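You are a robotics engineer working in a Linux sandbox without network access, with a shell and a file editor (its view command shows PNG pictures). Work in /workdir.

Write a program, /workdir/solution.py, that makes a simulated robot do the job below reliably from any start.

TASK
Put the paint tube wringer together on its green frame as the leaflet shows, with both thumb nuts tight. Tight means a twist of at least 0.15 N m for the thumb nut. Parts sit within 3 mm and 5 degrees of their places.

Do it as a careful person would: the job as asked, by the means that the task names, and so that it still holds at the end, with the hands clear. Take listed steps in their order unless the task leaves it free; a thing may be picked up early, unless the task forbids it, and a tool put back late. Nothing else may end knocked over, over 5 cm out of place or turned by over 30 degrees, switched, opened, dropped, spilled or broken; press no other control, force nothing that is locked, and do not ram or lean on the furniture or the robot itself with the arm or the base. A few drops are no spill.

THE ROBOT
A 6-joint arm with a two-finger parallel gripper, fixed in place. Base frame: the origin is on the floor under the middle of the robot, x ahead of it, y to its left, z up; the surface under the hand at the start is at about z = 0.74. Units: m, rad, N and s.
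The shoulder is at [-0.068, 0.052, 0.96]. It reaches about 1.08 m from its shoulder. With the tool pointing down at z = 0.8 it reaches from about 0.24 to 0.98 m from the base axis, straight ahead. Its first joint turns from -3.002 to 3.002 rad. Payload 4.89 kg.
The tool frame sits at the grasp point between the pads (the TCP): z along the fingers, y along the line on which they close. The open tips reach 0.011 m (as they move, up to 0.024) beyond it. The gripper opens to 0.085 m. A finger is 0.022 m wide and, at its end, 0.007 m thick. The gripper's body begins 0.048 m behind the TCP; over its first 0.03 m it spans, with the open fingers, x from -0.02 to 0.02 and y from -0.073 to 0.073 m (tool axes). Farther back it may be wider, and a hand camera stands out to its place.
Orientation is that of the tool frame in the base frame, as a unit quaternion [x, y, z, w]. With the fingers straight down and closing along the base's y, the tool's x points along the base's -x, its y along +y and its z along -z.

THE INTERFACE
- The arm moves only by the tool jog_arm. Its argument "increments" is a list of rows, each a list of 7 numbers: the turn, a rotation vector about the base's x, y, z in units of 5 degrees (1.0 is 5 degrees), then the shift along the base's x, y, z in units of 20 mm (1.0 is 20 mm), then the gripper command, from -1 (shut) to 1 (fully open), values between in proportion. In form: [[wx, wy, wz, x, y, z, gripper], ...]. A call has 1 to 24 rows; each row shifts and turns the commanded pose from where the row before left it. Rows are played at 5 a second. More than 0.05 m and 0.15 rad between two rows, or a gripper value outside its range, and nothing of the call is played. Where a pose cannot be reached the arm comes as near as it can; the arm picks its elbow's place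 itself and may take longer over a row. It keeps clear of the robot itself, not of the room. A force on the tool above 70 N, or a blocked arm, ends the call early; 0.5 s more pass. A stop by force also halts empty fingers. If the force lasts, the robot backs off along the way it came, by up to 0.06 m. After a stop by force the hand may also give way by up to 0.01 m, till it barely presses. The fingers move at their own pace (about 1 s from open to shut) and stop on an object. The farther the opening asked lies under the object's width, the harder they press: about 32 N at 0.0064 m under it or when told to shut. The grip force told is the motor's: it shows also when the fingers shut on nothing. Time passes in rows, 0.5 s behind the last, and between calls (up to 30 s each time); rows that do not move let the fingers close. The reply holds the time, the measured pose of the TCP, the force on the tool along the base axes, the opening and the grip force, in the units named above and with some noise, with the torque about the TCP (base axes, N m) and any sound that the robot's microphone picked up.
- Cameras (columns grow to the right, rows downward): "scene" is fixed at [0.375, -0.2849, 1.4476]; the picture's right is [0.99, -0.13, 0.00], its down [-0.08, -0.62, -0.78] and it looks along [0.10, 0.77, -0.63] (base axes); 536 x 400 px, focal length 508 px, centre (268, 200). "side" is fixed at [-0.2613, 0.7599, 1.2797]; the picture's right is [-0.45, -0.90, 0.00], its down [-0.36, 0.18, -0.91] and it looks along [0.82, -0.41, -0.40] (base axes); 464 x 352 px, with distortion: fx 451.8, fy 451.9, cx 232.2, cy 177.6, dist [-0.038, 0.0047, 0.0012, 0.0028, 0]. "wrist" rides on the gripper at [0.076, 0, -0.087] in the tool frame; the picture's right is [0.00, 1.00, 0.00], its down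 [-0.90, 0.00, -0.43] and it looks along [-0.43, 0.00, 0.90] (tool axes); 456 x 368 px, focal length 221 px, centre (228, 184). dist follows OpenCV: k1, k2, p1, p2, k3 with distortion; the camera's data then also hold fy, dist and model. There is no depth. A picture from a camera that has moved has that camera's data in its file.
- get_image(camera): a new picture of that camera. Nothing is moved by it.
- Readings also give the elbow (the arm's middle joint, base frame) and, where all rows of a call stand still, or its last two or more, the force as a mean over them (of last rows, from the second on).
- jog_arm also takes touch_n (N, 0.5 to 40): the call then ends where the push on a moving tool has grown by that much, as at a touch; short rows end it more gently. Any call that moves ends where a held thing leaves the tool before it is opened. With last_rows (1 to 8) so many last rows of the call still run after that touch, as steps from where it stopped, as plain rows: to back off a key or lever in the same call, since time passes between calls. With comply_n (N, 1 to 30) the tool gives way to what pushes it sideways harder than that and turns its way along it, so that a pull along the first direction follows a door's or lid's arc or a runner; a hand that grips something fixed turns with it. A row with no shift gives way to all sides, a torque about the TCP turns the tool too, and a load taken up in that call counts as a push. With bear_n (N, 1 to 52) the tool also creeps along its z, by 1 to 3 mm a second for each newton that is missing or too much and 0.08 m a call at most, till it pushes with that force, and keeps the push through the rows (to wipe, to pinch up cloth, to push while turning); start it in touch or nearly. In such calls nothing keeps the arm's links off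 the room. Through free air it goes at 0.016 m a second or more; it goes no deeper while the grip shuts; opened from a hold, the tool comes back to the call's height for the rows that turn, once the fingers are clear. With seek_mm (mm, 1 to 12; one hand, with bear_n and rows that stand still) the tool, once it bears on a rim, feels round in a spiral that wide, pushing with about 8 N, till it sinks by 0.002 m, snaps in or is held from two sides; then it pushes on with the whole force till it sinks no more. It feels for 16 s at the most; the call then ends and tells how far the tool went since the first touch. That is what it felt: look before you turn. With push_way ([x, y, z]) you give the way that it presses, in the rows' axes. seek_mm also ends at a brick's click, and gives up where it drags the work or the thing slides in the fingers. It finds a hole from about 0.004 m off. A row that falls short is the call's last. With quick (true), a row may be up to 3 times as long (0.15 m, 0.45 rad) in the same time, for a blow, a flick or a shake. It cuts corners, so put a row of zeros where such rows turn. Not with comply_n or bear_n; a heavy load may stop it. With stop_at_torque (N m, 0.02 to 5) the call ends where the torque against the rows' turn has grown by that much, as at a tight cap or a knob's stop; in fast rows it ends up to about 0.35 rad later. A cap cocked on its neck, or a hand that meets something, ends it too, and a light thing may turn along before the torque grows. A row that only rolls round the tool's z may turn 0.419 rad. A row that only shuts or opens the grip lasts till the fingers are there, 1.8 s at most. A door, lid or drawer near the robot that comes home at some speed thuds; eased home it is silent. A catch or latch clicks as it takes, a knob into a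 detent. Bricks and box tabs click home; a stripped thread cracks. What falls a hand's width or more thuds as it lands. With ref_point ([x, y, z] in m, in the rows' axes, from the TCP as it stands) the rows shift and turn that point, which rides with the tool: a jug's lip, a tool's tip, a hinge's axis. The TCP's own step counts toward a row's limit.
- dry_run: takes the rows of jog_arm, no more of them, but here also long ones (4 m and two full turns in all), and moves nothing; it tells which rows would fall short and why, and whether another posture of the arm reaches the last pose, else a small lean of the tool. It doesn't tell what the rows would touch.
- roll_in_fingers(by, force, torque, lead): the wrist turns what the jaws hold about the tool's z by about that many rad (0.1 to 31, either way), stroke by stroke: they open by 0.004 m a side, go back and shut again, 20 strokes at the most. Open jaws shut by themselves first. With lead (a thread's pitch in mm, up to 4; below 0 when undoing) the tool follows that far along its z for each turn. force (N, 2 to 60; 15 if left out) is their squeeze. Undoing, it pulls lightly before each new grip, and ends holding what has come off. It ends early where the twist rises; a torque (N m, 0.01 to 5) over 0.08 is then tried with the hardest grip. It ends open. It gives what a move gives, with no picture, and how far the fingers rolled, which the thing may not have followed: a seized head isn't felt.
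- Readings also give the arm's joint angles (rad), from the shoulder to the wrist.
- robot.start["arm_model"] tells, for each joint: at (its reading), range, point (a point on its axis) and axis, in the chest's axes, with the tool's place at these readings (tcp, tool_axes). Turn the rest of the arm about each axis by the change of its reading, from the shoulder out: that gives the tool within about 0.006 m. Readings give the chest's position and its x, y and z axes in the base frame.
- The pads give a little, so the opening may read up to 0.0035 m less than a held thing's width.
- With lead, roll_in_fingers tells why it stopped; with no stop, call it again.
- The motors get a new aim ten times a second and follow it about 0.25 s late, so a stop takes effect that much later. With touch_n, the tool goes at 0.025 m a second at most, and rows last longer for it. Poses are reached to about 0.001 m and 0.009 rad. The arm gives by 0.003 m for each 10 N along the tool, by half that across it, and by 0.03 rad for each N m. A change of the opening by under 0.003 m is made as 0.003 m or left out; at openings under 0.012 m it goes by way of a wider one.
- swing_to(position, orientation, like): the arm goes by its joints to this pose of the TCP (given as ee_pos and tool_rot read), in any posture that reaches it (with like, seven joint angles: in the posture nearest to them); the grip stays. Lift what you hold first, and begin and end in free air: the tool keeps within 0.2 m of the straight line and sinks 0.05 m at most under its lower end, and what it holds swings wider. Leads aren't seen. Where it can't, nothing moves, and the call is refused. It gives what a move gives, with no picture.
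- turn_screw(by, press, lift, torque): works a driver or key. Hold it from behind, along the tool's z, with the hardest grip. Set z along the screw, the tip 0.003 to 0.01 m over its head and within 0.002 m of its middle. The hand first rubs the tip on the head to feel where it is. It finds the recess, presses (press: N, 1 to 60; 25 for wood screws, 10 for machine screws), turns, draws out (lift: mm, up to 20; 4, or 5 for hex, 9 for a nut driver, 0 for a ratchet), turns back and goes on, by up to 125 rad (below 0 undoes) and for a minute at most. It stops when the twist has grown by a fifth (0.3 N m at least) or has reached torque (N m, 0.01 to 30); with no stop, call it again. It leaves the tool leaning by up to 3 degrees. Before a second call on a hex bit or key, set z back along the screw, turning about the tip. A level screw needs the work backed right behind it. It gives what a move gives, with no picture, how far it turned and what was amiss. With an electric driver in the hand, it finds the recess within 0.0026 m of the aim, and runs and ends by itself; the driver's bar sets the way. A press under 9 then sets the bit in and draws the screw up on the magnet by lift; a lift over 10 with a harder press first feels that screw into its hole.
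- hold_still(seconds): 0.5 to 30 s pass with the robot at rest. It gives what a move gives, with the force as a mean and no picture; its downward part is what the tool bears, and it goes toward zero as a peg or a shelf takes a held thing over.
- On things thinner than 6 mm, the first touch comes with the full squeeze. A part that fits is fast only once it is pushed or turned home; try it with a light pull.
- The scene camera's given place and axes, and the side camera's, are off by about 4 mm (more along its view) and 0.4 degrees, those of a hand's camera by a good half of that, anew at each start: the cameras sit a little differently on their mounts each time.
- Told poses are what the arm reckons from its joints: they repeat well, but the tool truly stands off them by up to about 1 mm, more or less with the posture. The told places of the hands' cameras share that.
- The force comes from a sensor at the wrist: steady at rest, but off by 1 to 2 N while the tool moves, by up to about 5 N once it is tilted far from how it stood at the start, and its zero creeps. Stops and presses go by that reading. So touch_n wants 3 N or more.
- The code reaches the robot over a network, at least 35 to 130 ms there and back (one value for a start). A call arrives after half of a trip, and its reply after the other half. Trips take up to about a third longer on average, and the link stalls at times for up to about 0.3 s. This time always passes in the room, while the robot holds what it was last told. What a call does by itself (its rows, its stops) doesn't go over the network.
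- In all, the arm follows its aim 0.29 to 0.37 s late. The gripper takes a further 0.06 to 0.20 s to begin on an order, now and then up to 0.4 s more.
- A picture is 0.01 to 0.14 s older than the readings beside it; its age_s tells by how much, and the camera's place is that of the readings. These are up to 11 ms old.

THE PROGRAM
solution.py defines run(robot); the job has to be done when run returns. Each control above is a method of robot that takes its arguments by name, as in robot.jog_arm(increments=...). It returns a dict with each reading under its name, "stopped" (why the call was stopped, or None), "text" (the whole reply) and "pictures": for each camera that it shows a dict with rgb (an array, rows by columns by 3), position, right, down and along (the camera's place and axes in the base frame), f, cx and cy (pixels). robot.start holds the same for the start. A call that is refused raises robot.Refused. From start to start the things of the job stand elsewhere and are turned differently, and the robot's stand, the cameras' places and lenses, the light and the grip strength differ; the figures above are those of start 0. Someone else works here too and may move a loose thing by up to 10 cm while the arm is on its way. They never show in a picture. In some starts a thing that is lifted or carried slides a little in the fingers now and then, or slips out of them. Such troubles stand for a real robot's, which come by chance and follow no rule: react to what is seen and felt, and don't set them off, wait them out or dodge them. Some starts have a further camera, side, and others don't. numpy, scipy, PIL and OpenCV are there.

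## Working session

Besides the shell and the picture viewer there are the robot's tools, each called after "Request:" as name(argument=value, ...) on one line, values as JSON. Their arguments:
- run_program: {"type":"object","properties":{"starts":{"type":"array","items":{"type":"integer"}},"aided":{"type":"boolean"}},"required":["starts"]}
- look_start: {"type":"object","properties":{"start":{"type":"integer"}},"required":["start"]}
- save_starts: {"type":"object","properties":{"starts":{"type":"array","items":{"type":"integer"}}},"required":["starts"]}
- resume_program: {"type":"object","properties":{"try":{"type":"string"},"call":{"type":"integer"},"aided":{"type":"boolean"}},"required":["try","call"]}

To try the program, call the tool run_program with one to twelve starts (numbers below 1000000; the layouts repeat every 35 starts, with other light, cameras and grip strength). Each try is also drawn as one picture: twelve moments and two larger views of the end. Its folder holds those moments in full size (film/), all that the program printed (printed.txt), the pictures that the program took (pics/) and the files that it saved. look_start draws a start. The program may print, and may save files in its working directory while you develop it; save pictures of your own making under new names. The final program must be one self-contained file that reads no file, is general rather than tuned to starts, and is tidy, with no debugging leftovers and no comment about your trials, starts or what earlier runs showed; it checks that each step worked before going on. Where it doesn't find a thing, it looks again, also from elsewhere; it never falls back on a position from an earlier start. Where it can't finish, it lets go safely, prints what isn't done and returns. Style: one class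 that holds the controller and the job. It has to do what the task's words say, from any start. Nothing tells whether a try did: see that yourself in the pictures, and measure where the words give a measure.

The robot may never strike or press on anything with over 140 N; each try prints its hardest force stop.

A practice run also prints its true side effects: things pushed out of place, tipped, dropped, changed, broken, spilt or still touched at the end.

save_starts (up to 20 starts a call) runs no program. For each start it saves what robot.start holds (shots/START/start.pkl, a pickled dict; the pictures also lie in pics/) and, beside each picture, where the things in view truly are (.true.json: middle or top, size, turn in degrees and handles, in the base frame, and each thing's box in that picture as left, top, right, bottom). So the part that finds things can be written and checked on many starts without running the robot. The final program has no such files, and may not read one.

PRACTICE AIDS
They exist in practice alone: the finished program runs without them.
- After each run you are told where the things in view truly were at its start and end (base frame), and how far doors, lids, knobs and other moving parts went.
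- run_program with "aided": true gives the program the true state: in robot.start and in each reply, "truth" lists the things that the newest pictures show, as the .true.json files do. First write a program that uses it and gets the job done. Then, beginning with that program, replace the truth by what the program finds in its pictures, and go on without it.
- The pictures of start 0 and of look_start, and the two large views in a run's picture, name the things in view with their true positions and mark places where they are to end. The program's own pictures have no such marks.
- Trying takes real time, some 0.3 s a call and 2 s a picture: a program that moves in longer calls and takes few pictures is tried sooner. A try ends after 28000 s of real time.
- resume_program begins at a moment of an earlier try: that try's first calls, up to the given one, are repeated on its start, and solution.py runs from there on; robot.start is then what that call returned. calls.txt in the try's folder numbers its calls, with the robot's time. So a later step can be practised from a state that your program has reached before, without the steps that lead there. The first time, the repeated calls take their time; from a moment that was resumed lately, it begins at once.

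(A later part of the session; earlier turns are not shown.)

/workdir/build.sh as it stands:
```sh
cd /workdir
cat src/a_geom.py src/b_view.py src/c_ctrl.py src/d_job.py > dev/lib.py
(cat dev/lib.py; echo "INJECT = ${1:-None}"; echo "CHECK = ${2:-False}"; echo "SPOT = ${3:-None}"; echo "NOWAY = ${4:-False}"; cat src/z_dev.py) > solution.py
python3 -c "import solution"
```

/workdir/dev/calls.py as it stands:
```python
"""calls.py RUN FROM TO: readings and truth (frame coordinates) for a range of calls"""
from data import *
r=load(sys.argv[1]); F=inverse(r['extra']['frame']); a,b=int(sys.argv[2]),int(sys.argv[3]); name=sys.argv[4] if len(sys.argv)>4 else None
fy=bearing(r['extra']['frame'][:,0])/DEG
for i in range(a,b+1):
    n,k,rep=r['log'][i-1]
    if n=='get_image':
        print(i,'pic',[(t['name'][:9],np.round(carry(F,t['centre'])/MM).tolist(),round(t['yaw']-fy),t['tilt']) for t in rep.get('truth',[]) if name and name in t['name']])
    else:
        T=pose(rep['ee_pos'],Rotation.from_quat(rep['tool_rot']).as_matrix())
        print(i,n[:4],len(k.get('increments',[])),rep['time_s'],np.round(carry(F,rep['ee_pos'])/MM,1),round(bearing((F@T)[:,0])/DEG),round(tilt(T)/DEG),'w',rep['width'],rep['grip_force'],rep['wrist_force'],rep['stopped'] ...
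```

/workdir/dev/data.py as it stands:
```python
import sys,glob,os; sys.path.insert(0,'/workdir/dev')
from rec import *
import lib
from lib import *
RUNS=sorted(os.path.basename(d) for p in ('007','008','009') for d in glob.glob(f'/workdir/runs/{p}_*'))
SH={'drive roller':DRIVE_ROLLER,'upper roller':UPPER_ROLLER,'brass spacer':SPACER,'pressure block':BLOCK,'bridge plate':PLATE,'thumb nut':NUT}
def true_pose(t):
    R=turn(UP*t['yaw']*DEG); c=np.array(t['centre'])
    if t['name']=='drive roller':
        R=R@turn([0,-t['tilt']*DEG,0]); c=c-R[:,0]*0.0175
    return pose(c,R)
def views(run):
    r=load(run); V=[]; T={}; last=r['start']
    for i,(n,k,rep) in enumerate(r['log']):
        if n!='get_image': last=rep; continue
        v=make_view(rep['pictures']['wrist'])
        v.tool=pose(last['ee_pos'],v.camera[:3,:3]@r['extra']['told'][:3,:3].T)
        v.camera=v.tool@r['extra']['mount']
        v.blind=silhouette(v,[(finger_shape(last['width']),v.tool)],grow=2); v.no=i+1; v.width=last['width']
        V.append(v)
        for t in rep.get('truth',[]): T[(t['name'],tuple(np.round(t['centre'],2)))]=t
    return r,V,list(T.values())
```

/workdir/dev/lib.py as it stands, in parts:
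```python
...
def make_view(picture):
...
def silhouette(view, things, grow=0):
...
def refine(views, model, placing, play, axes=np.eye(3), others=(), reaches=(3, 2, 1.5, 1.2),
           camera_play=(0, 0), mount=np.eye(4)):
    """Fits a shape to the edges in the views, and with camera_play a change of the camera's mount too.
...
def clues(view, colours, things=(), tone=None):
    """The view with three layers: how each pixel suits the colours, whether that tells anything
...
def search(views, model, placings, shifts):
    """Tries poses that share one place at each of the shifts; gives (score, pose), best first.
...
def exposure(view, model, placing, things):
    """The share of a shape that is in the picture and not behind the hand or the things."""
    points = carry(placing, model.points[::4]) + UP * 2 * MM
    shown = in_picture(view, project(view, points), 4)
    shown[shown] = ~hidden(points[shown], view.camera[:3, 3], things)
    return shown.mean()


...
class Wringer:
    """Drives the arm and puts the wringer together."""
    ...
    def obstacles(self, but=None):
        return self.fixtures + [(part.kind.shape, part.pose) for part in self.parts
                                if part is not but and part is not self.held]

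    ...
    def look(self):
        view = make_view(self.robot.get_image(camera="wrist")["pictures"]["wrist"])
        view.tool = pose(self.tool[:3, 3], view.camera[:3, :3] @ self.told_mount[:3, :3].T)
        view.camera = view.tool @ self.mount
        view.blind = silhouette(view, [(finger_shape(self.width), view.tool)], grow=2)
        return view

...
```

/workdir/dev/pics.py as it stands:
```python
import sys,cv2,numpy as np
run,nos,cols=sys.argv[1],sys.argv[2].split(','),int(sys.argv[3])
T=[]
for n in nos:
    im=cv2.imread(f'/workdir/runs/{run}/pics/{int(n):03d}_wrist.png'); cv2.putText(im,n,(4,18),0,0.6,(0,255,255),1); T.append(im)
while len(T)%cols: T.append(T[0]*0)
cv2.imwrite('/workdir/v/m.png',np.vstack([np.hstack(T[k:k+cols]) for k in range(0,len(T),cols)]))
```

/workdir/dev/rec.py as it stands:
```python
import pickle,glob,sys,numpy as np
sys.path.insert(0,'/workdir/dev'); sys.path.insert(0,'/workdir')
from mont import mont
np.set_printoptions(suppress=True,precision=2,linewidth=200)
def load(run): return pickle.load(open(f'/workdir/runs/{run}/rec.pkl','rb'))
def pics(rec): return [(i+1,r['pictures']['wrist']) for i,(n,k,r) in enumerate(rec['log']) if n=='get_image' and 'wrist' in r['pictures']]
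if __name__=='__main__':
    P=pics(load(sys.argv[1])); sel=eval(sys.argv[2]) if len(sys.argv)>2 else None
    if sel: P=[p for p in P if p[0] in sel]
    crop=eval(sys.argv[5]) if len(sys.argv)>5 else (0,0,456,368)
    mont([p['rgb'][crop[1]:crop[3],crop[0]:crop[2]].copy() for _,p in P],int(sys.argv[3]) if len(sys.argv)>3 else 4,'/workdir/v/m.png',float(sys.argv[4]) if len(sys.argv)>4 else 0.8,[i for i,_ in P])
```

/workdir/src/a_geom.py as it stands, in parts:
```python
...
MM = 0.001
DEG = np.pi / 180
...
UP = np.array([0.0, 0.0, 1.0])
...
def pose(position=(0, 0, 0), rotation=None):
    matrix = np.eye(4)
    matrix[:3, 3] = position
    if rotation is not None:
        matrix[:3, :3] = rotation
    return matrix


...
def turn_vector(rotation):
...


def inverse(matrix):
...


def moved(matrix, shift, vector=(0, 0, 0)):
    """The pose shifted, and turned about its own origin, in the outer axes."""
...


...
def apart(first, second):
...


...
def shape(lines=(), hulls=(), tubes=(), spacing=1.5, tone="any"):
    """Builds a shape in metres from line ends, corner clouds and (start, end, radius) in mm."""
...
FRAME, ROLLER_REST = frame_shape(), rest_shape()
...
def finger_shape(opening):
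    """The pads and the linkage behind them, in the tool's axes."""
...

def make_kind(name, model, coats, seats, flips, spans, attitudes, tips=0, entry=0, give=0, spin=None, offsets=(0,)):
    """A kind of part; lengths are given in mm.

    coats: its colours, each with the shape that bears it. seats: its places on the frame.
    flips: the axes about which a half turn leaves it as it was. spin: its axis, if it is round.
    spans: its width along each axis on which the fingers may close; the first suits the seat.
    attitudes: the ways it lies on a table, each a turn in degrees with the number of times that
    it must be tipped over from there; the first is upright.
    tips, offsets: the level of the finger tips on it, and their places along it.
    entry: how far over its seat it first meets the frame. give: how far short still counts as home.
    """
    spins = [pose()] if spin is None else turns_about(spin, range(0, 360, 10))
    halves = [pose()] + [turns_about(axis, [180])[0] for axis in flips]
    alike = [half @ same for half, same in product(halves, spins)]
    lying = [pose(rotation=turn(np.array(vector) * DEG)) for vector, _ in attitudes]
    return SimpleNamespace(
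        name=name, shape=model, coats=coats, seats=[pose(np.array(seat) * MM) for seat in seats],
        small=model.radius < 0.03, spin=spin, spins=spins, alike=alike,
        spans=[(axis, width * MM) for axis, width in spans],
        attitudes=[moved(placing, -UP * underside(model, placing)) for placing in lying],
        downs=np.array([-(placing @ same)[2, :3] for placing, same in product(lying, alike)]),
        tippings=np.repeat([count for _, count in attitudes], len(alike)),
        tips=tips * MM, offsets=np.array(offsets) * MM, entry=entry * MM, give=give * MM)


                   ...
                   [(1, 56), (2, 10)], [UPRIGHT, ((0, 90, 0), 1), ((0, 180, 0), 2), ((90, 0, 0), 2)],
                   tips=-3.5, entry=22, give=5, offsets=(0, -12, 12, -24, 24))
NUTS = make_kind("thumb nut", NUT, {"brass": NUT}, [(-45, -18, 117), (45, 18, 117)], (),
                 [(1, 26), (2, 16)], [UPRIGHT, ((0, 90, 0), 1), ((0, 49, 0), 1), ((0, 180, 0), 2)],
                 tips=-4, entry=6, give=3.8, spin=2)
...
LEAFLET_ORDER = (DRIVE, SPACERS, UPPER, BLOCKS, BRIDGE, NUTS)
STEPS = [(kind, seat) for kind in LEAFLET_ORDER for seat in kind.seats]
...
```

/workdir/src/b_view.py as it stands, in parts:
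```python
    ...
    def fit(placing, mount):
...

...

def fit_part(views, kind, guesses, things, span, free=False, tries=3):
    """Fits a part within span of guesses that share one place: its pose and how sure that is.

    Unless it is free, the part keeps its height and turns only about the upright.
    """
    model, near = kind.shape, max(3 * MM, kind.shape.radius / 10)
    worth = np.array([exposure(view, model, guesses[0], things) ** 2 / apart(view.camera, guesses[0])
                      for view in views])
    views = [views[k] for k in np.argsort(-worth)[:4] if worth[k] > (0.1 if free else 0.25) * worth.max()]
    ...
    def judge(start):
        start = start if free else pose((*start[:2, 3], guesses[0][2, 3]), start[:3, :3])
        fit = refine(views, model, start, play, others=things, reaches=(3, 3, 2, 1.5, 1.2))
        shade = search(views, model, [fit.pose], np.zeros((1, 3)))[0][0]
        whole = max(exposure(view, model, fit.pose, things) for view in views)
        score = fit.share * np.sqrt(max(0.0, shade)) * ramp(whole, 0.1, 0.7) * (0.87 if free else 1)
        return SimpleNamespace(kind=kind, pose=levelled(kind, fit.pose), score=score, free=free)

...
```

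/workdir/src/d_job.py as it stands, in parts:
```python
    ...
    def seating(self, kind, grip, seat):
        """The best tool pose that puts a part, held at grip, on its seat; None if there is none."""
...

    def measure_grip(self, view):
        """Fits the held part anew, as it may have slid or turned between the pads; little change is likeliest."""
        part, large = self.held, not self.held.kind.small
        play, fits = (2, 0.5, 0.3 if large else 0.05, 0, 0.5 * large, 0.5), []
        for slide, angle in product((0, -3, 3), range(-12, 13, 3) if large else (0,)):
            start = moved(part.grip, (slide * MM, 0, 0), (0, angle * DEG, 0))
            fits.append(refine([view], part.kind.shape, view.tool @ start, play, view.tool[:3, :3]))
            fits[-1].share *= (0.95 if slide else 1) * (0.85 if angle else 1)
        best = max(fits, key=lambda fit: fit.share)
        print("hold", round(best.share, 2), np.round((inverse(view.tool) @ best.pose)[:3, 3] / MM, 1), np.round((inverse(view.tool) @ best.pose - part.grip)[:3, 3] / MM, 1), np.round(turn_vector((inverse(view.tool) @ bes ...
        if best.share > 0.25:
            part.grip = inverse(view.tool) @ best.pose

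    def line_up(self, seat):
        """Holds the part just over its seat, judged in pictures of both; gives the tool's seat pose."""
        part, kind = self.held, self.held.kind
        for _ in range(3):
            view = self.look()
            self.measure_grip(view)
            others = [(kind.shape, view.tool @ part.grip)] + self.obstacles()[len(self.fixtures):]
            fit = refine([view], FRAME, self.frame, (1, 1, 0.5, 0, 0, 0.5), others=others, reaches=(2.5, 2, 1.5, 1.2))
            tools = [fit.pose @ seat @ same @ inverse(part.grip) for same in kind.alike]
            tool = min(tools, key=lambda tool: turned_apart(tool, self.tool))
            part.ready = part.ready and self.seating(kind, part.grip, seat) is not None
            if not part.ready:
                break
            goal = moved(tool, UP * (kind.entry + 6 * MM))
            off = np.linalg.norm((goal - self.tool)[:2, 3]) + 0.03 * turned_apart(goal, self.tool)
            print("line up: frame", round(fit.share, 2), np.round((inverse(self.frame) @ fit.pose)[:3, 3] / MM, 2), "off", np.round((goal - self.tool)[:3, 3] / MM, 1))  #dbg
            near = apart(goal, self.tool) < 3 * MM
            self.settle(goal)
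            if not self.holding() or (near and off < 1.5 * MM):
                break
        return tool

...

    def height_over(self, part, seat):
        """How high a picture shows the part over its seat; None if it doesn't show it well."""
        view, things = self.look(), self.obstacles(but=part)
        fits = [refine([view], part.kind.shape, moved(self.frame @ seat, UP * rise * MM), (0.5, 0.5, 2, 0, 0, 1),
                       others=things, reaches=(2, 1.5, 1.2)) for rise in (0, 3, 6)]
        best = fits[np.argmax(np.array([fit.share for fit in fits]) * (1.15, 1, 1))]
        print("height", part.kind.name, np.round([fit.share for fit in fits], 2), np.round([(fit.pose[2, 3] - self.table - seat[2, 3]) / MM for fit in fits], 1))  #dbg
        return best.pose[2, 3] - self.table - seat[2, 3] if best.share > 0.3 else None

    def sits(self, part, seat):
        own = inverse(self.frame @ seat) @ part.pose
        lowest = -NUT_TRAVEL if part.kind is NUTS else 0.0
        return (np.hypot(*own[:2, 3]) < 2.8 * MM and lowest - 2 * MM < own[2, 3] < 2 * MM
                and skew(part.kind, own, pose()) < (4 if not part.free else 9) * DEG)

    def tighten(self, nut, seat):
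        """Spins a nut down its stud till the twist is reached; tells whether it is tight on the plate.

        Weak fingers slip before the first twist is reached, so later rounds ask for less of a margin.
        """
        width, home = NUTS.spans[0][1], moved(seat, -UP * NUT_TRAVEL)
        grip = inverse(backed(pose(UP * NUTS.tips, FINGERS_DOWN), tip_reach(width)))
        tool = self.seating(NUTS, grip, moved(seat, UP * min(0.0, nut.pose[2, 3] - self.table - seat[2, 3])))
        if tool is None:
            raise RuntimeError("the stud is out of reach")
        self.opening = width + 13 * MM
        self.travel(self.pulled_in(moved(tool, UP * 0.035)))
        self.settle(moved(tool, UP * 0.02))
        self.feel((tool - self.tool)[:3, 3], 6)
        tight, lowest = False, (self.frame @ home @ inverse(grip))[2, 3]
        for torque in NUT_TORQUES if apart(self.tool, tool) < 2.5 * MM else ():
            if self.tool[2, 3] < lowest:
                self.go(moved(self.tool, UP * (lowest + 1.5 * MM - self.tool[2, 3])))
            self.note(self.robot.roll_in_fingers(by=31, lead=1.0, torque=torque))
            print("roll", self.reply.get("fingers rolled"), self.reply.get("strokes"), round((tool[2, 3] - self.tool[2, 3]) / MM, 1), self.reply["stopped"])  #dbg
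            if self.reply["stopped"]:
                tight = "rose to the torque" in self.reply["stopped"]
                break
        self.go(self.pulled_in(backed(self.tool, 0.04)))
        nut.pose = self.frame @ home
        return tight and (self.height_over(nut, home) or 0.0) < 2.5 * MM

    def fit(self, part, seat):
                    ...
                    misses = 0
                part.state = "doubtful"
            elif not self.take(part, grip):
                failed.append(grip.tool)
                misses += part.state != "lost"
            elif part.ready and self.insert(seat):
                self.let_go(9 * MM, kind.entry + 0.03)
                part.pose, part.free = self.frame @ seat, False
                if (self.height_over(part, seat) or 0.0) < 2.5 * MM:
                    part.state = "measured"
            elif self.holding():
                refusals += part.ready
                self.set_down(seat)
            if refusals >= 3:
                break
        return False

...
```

```bash
cd /workdir/dev && cat > mont.py <<'E'
import cv2,numpy as np
def mont(images,cols=3,out='/workdir/v/m.png',scale=1,labels=None):
    T=[]
    for k,im in enumerate(images):
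        im=cv2.resize(np.uint8(im)[...,::-1].copy(),None,fx=scale,fy=scale)
        if labels: cv2.putText(im,str(labels[k]),(4,18),0,0.6,(0,255,255),1)
        T.append(im)
    while len(T)%cols: T.append(T[0]*0)
    cv2.imwrite(out,np.vstack([np.hstack(T[k:k+cols]) for k in range(0,len(T),cols)]))
E
cat > t18.py <<'E'
from data import *
import re,pickle
cv2.setNumThreads(1)
runs=[os.path.basename(d) for d in sorted(glob.glob('/workdir/runs/0[12]*_start*')) if os.path.exists(d+'/rec.pkl') and os.path.basename(d)>='019' and os.path.basename(d) not in('028_start154','025_start120')]
out=[]
def view_at(r,no):
    last=[rep for n,k,rep in r['log'][:no] if n!='get_image'][-1]
    v=make_view(r['log'][no-1][2]['pictures']['wrist']); v.tool=pose(last['ee_pos'],v.camera[:3,:3]@r['extra']['told'][:3,:3].T); v.camera=v.tool@r['extra']['mount']
    v.blind=silhouette(v,[(finger_shape(last['width']),v.tool)],grow=2); v.width=last['width']; return v
if __name__=='__main__':
  for run in runs[int(sys.argv[1])::2]:
    r=load(run); F=r['extra']['frame']; notes=open(f'/workdir/runs/{run}/notes.txt').read()
    if '] clear' in notes: continue
    L=re.findall(r'\[(\d+)\] height (\w+ \w+)',notes)
    if len(L)!=11: continue
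    order=[(0,0),(1,0),(2,0),(3,0),(4,0),(5,0),(6,0),(7,0),(7,6),(8,0),(8,6)]
    for (no,name),(step,down) in zip(L,order):
        v=view_at(r,int(no))
        for s,positive in ((step,1),(step+1,0)):
            if s>8 or (not positive and down==0 and step==7): continue
            kind,seat=STEPS[s]; seat=moved(seat,-UP*down*MM*positive)
            things=[(FRAME,F)]+[(k.shape,F@moved(q,-UP*0.006*(k is NUTS))) for k,q in STEPS[:s]]
            fits=[refine([v],kind.shape,moved(F@seat,UP*rise*MM),(0.5,0.5,2,0,0,1),others=things,reaches=(2,1.5,1.2)) for rise in (0,3,6)]
            best=fits[np.argmax(np.array([f.share for f in fits])*(1.15,1,1))]
            hint=clues(v,kind.coats,things,kind.shape.tone)
            shade=search([hint],kind.shape,[best.pose],np.zeros((1,3)))[0][0]
            out.append((run,int(no),kind.name,positive,best.share,shade,exposure(v,kind.shape,best.pose,things),(best.pose[2,3]-F[2,3]-seat[2,3])/MM))
  pickle.dump(out,open(f'/tmp/h{sys.argv[1]}.pkl','wb'))
E
python3 t18.py 0 & python3 t18.py 1; wait; python3 - <<'E'
import pickle,numpy as np
np.set_printoptions(suppress=True,precision=2,linewidth=200)
O=pickle.load(open('/tmp/h0.pkl','rb'))+pickle.load(open('/tmp/h1.pkl','rb'))
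for name in dict.fromkeys(o[2] for o in O):
    for p in (1,0):
        A=np.array([o[4:] for o in O if o[2]==name and o[3]==p])
        if len(A): 
            q=[0,5,50,95,100]; sc=A[:,0]*np.sqrt(np.maximum(A[:,1],0))
            print(name,p,len(A),'share',np.percentile(A[:,0],q),'shade',np.percentile(A[:,1],q),'score',np.percentile(sc,q),'h',np.percentile(A[:,3],[0,50,100]))
E
```

```text
drive roller 1 27 share [0.46 0.48 0.63 0.73 0.75] shade [0.5  0.53 0.65 0.84 0.85] score [0.33 0.38 0.52 0.66 0.7 ] h [-2.02  0.26  1.29]
brass spacer 1 54 share [0.51 0.61 0.75 0.86 0.98] shade [0.04 0.23 0.38 0.57 0.75] score [0.11 0.33 0.45 0.59 0.84] h [-0.72  0.03  1.28]
brass spacer 0 54 share [0.12 0.12 0.19 0.7  0.77] shade [-0.09 -0.07 -0.    0.13  0.15] score [0.   0.   0.   0.23 0.27] h [-1.68  0.15  7.57]
upper roller 1 27 share [0.51 0.51 0.62 0.67 0.71] shade [0.67 0.69 0.76 0.79 0.79] score [0.42 0.44 0.54 0.58 0.63] h [-0.6   0.95  6.65]
upper roller 0 27 share [0.27 0.29 0.36 0.55 0.6 ] shade [-0.09 -0.02  0.01  0.05  0.05] score [0.   0.   0.04 0.08 0.08] h [-2.56  0.48  5.79]
pressure block 1 54 share [0.59 0.62 0.73 0.81 0.85] shade [0.54 0.57 0.66 0.73 0.75] score [0.43 0.5  0.58 0.68 0.72] h [-1.23 -0.32  0.95]
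pressure block 0 54 share [0.17 0.2  0.31 0.53 0.61] shade [-0.17 -0.05  0.    0.04  0.08] score [0.   0.   0.02 0.05 0.08] h [-1.74  0.    6.46]
bridge plate 1 27 share [0.69 0.71 0.77 0.84 0.85] shade [0.9  0.91 0.93 0.95 0.97] score [0.67 0.68 0.74 0.81 0.82] h [-0.29  0.31  0.79]
bridge plate 0 27 share [0.22 0.26 0.33 0.36 0.36] shade [-0.23 -0.1  -0.01  0.    0.01] score [0.   0.   0.   0.02 0.03] h [-1.41  0.26  6.31]
thumb nut 1 108 share [0.47 0.55 0.69 0.8  0.85] shade [0.7  0.84 0.87 0.9  0.91] score [0.43 0.52 0.64 0.74 0.8 ] h [-2.34 -1.06  0.7 ]
thumb nut 0 54 share [0.   0.   0.06 0.13 0.21] shade [-0.    0.    0.01  0.02  0.03] score [0.   0.   0.   0.01 0.02] h [-1.31  0.82  6.76]
```

```bash
cd /workdir/dev && python3 calls.py 021_start19 224 243 "bridge plate" | cut -c1-170; python3 rec.py 021_start19 "[225,232,234]" 3 1
```

```text
Traceback (most recent call last):
  File "/workdir/dev/calls.py", line 3, in <module>
    r=load(sys.argv[1]); F=inverse(r['extra']['frame']); a,b=int(sys.argv[2]),int(sys.argv[3]); name=sys.argv[4] if len(sys.argv)>4 else None
  File "/workdir/dev/rec.py", line 5, in load
    def load(run): return pickle.load(open(f'/workdir/runs/{run}/rec.pkl','rb'))
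                                      ~~~~^^^^^^^^^^^^^^^^^^^^^^^^^^^^^^^^^^^^^
FileNotFoundError: [Errno 2] No such file or directory: '/workdir/runs/021_start19/rec.pkl'
Traceback (most recent call last):
  File "/workdir/dev/rec.py", line 8, in <module>
    P=pics(load(sys.argv[1])); sel=eval(sys.argv[2]) if len(sys.argv)>2 else None
           ~~~~^^^^^^^^^^^^^
  File "/workdir/dev/rec.py", line 5, in load
    def load(run): return pickle.load(open(f'/workdir/runs/{run}/rec.pkl','rb'))
                                      ~~~~^^^^^^^^^^^^^^^^^^^^^^^^^^^^^^^^^^^^^
FileNotFoundError: [Errno 2] No such file or directory: '/workdir/runs/021_start19/rec.pkl'
```

View /workdir/v/m.png

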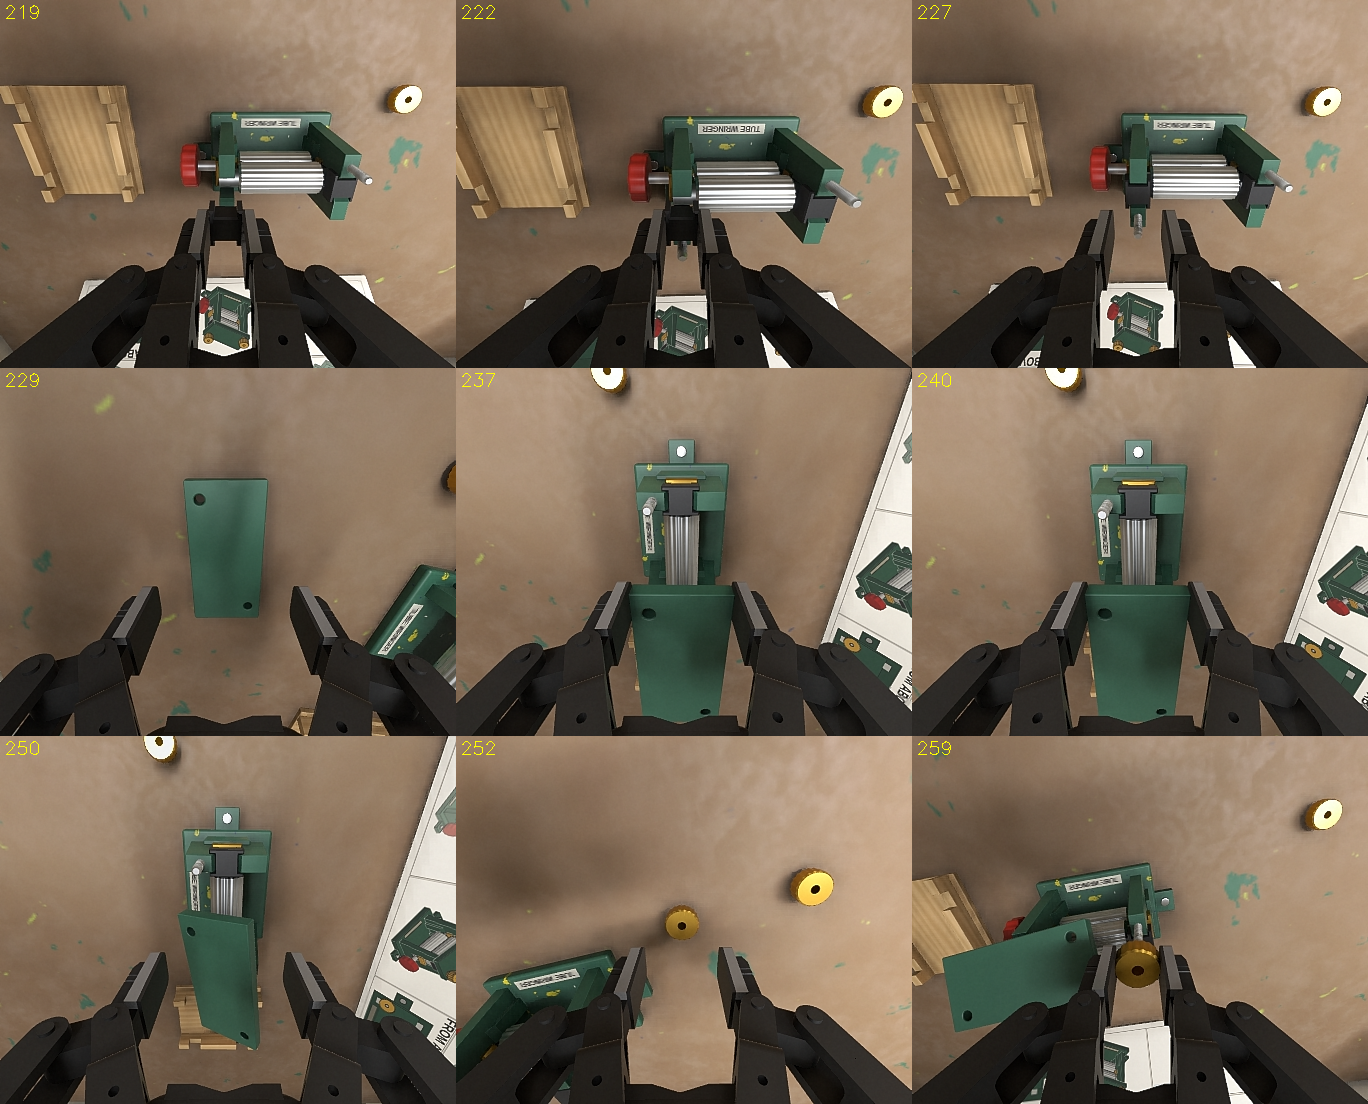

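```bash
cd /workdir && ls runs/021_start19/pics | grep wrist.png | tail -20 | tr '\n' ' '; grep -n get_image runs/021_start19/calls.txt | tail -20 | tr '\n' ' '
```

```text
310_wrist.png 313_wrist.png 320_wrist.png 327_wrist.png 337_wrist.png 347_wrist.png 349_wrist.png 357_wrist.png 359_wrist.png 364_wrist.png 379_wrist.png 384_wrist.png 388_wrist.png 392_wrist.png 395_wrist.png 398_wrist.png 401_wrist.png 404_wrist.png 407_wrist.png 408_wrist.png 274:274 612.2 s get_image 276:276 644.7 s get_image 283:283 658.2 s get_image 290:290 666.2 s get_image 299:299 678.8 s get_image 307:307 848.6 s get_image 309:309 852.9 s get_image 316:316 867.0 s get_image 318:318 868.7 s get_image 323:323 876.2 s get_image 336:336 1052.4 s get_image 341:341 1062.3 s get_image 345:345 1066.6 s get_image 348:348 1069.2 s get_image 351:351 1071.8 s get_image 354:354 1074.4 s get_image 357:357 1077.0 s get_image 360:360 1079.6 s get_image 363:363 1082.3 s get_image 364:364 1082.4 s get_image 
```

```bash
cd /workdir && python3 - <<'E'
import glob,os
P=[int(os.path.basename(f)[:3]) for f in sorted(glob.glob('runs/021_start19/pics/*_wrist.png'))][1:]
C=[int(l.split()[0]) for l in open('runs/021_start19/calls.txt') if 'get_image' in l]
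m=dict(zip(C,P)); os.system(f'python3 dev/pics.py 021_start19 {m[225]},{m[232]},{m[234]} 3'); print(len(P),len(C))
E
```

```text
103 103
```

View /workdir/v/m.png

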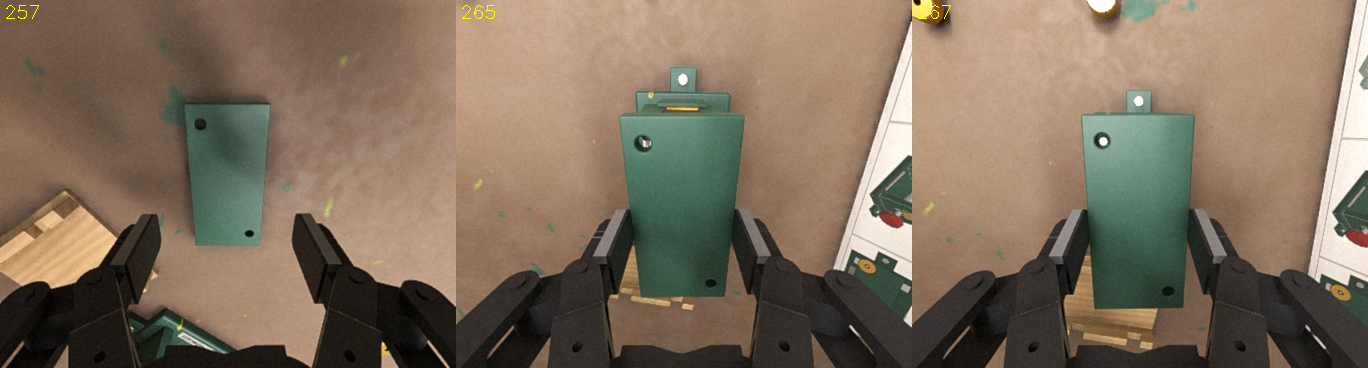

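```bash
cd /workdir && python3 - <<'E'
def edit(p,pairs):
    s=open(p).read()
    for old,new in pairs:
        if isinstance(old,tuple): old=s[s.index(old[0]):s.index(old[1])]
        assert s.count(old)==1,old; s=s.replace(old,new)
    open(p,'w').write(s)
edit('src/a_geom.py',[
('''def make_kind(name, model, coats, seats, flips, spans, attitudes, tips=0, entry=0, give=0, spin=None, offsets=(0,)):''',
'''def make_kind(name, model, coats, seats, flips, spans, attitudes, tips=0, entry=0, give=0, spin=None, offsets=(0,),
              proof=0.35):'''),
('''give: how far short still counts as home.
''','''give: how far short still counts as home.
    proof: the score of a fit that proves the part to be there.
'''),
('entry=entry * MM, give=give * MM)','entry=entry * MM, give=give * MM, proof=proof)'),
('offsets=(0, -12, 12, -24, 24))','offsets=(0, -12, 12, -24, 24), proof=0.55)')])
edit('src/b_view.py',[
('''def fit_part(views, kind, guesses''','''def sureness(views, model, fit):
    """The score of a fit, from the share of its edges and from how well its colour stands out."""
    return fit.share * np.sqrt(max(0.0, search(views, model, [fit.pose], np.zeros((1, 3)))[0][0]))


def fit_part(views, kind, guesses'''),
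('''        shade = search(views, model, [fit.pose], np.zeros((1, 3)))[0][0]
''',''),
('fit.share * np.sqrt(max(0.0, shade)) * ramp','sureness(views, model, fit) * ramp')])
edit('src/d_job.py',[
(('    def measure_grip(','    def line_up('),'''    def measure_grip(self, view):
        """Fits the held part anew, as it may have slid or turned between the pads; little change is likeliest.

        Tells whether the part is clearly seen, and held about where it was meant to be.
        """
        part, kind, large = self.held, self.held.kind, not self.held.kind.small
        play, fits = (2, 0.5, 0.3 if large else 0.05, 0, 0.5 * large, 0.5), []
        near = product((0, -3, 3), range(-12, 13, 3) if large else (0,))
        far = [(side * slide, 0) for side in (-1, 1) for slide in range(7, int(kind.shape.radius / MM), 4)]
        for slide, angle in [*near, *far]:
            start = moved(part.grip, (slide * MM, 0, 0), (0, angle * DEG, 0))
            fits.append(refine([view], kind.shape, view.tool @ start, play, view.tool[:3, :3]))
            fits[-1].share *= (0.8 if abs(slide) > 3 else 0.95 if slide else 1) * (0.85 if angle else 1)
        best, before = max(fits, key=lambda fit: fit.share), part.grip
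        print("hold", round(best.share, 2), np.round((inverse(view.tool) @ best.pose)[:3, 3] / MM, 1), np.round((inverse(view.tool) @ best.pose - part.grip)[:3, 3] / MM, 1), np.round(turn_vector((inverse(view.tool) @ best.pose)[:3, :3] @ part.grip[:3, :3].T) / DEG, 1))  #dbg
        if best.share > kind.proof - 0.1:
            part.grip = inverse(view.tool) @ best.pose
        return best.share > kind.proof - 0.1 and apart(part.grip, before) < 8 * MM

'''),
('''            self.measure_grip(view)
''','''            clear = self.measure_grip(view)
'''),
('part.ready = part.ready and self.seating(','part.ready = part.ready and clear and self.seating('),
(('    def height_over(','    def sits('),'''    def shown_on(self, part, seat):
        """Takes a picture; tells whether it proves the part to be down on its seat."""
        kind, things = part.kind, self.obstacles(but=part)
        views = [clues(self.look(), kind.coats, things, kind.shape.tone)]
        fits = [refine(views, kind.shape, moved(self.frame @ seat, UP * rise * MM), (0.5, 0.5, 2, 0, 0, 1),
                       others=things, reaches=(2, 1.5, 1.2)) for rise in (0, 3, 6)]
        best = fits[np.argmax(np.array([fit.share for fit in fits]) * (1.15, 1, 1))]
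        print("height", part.kind.name, np.round([fit.share for fit in fits], 2), np.round([(fit.pose[2, 3] - self.table - seat[2, 3]) / MM for fit in fits], 1), round(sureness(views, kind.shape, best), 2))  #dbg
        return sureness(views, kind.shape, best) > kind.proof and apart(best.pose, self.frame @ seat) < 2.8 * MM

'''),
('tight and (self.height_over(nut, home) or 0.0) < 2.5 * MM','tight and self.shown_on(nut, home)'),
('(self.height_over(part, seat) or 0.0) < 2.5 * MM','self.shown_on(part, seat)')])
E
sh build.sh; cd dev; cat > t19.py <<'E'
from t18 import *
import io,contextlib
class R: pass
for run in runs[int(sys.argv[1])::2]:
    r=load(run); F=r['extra']['frame']; kind=None; ro=R(); ro.start=r['start']; j=Wringer(ro); n=0; first=False
    for l in open(f'/workdir/runs/{run}/notes.txt'):
        m=re.match(r'\[(\d+)\] grip (\w+ \w+)',l)
        if m: kind=[k for k in LEAFLET_ORDER if k.name==m[2]][0]
        m=re.match(r'\[(\d+)\] hold ([\d.]+) \[(.*?)\] \[(.*?)\] \[(.*?)\]',l)
        if m:
            v=view_at(r,int(m[1])); pos=np.array(m[3].split(),float)*MM; rot=np.array(m[5].split(),float)
            if abs(rot).max()>1.5: continue
            grip=pose(pos,v.tool[:3,:3].T@F[:3,:3]); j.held=SimpleNamespace(kind=kind,grip=grip)
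            o=io.StringIO()
            with contextlib.redirect_stdout(o): ok=j.measure_grip(v)
            n+=1
            if not ok or apart(j.held.grip,grip)>2*MM: print(run,m[1],kind.name,'was',m[2],ok,o.getvalue().strip(),flush=True)
    print(run,n,end='; ',flush=True)
E
timeout 560 python3 t19.py 0 >/tmp/o1 & timeout 560 python3 t19.py 1 >/tmp/o2; wait; cat /tmp/o1 /tmp/o2
```

```text
019_start0 16; 019_start2 17; 020_start12 19; 020_start5 19; 022_start54 20; 025_start109 18; 025_start113 43 drive roller was 0.49 True hold 0.48 [ 4.8  0.1 16. ] [-2.8  0.1 -0.1] [ 0.  -0.1 -0.4]
025_start113 18; 025_start118 18; 025_start121 206 pressure block was 0.59 True hold 0.59 [ 1.5 -0.1 24. ] [ 2. -0. -0.] [0. 0. 0.]
025_start121 17; 026_start125 20; 026_start129 18; 026_start133 18; 026_start136 18; 026_start155 18; 027_start155 161 upper roller was 0.53 True hold 0.52 [ 2.9  0.1 15.1] [ 2.2  0.  -0. ] [ 0.  -0.   0.2]
027_start155 53; 028_start147 18; 029_start154 18; 019_start1 20; 019_start4 0; 020_start3 18; 020_start6 12; 022_start77 18; 025_start111 18; 025_start114 18; 025_start119 18; 025_start123 18; 026_start126 18; 026_start131 19; 026_start135 18; 026_start137 18; 027_start120 155 upper roller was 0.44 True hold 0.42 [-10.1  -0.4  16.4] [-3. -0. -0.] [-0.  -0.1  0. ]
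027_start120 256 upper roller was 0.41 True hold 0.4 [ 3.2  0.5 16.2] [-3.1  0.1  0. ] [ 0.  -0.1  0.2]
027_start120 263 upper roller was 0.4 True hold 0.42 [ 2.8  0.5 16.2] [-3.5  0.1  0. ] [ 0.  -0.   0.1]
027_start120 43; 028_start141 20; 028_start170 4; 029_start170 18; 
```

```bash
cd /workdir; ls; wc -l src/*; ls runs | tail -30
```

```text
build.sh
dev
final.py
old
pics
runs
shots
solution.py
src
start0
v
  392 src/a_geom.py
  381 src/b_view.py
  259 src/c_ctrl.py
  581 src/d_job.py
  110 src/z_dev.py
 1723 total
028_start141
028_start147
028_start154
028_start170
029_start154
029_start170
030_start1015
030_start1016
030_start1017
030_start1018
030_start1019
030_start1020
030_start1021
030_start1022
030_start1023
030_start1024
030_start1025
030_start1026
031_start1027
031_start1028
031_start1029
031_start1030
031_start1031
031_start1032
031_start1033
031_start1034
031_start1035
031_start1036
031_start1037
031_start1038
```

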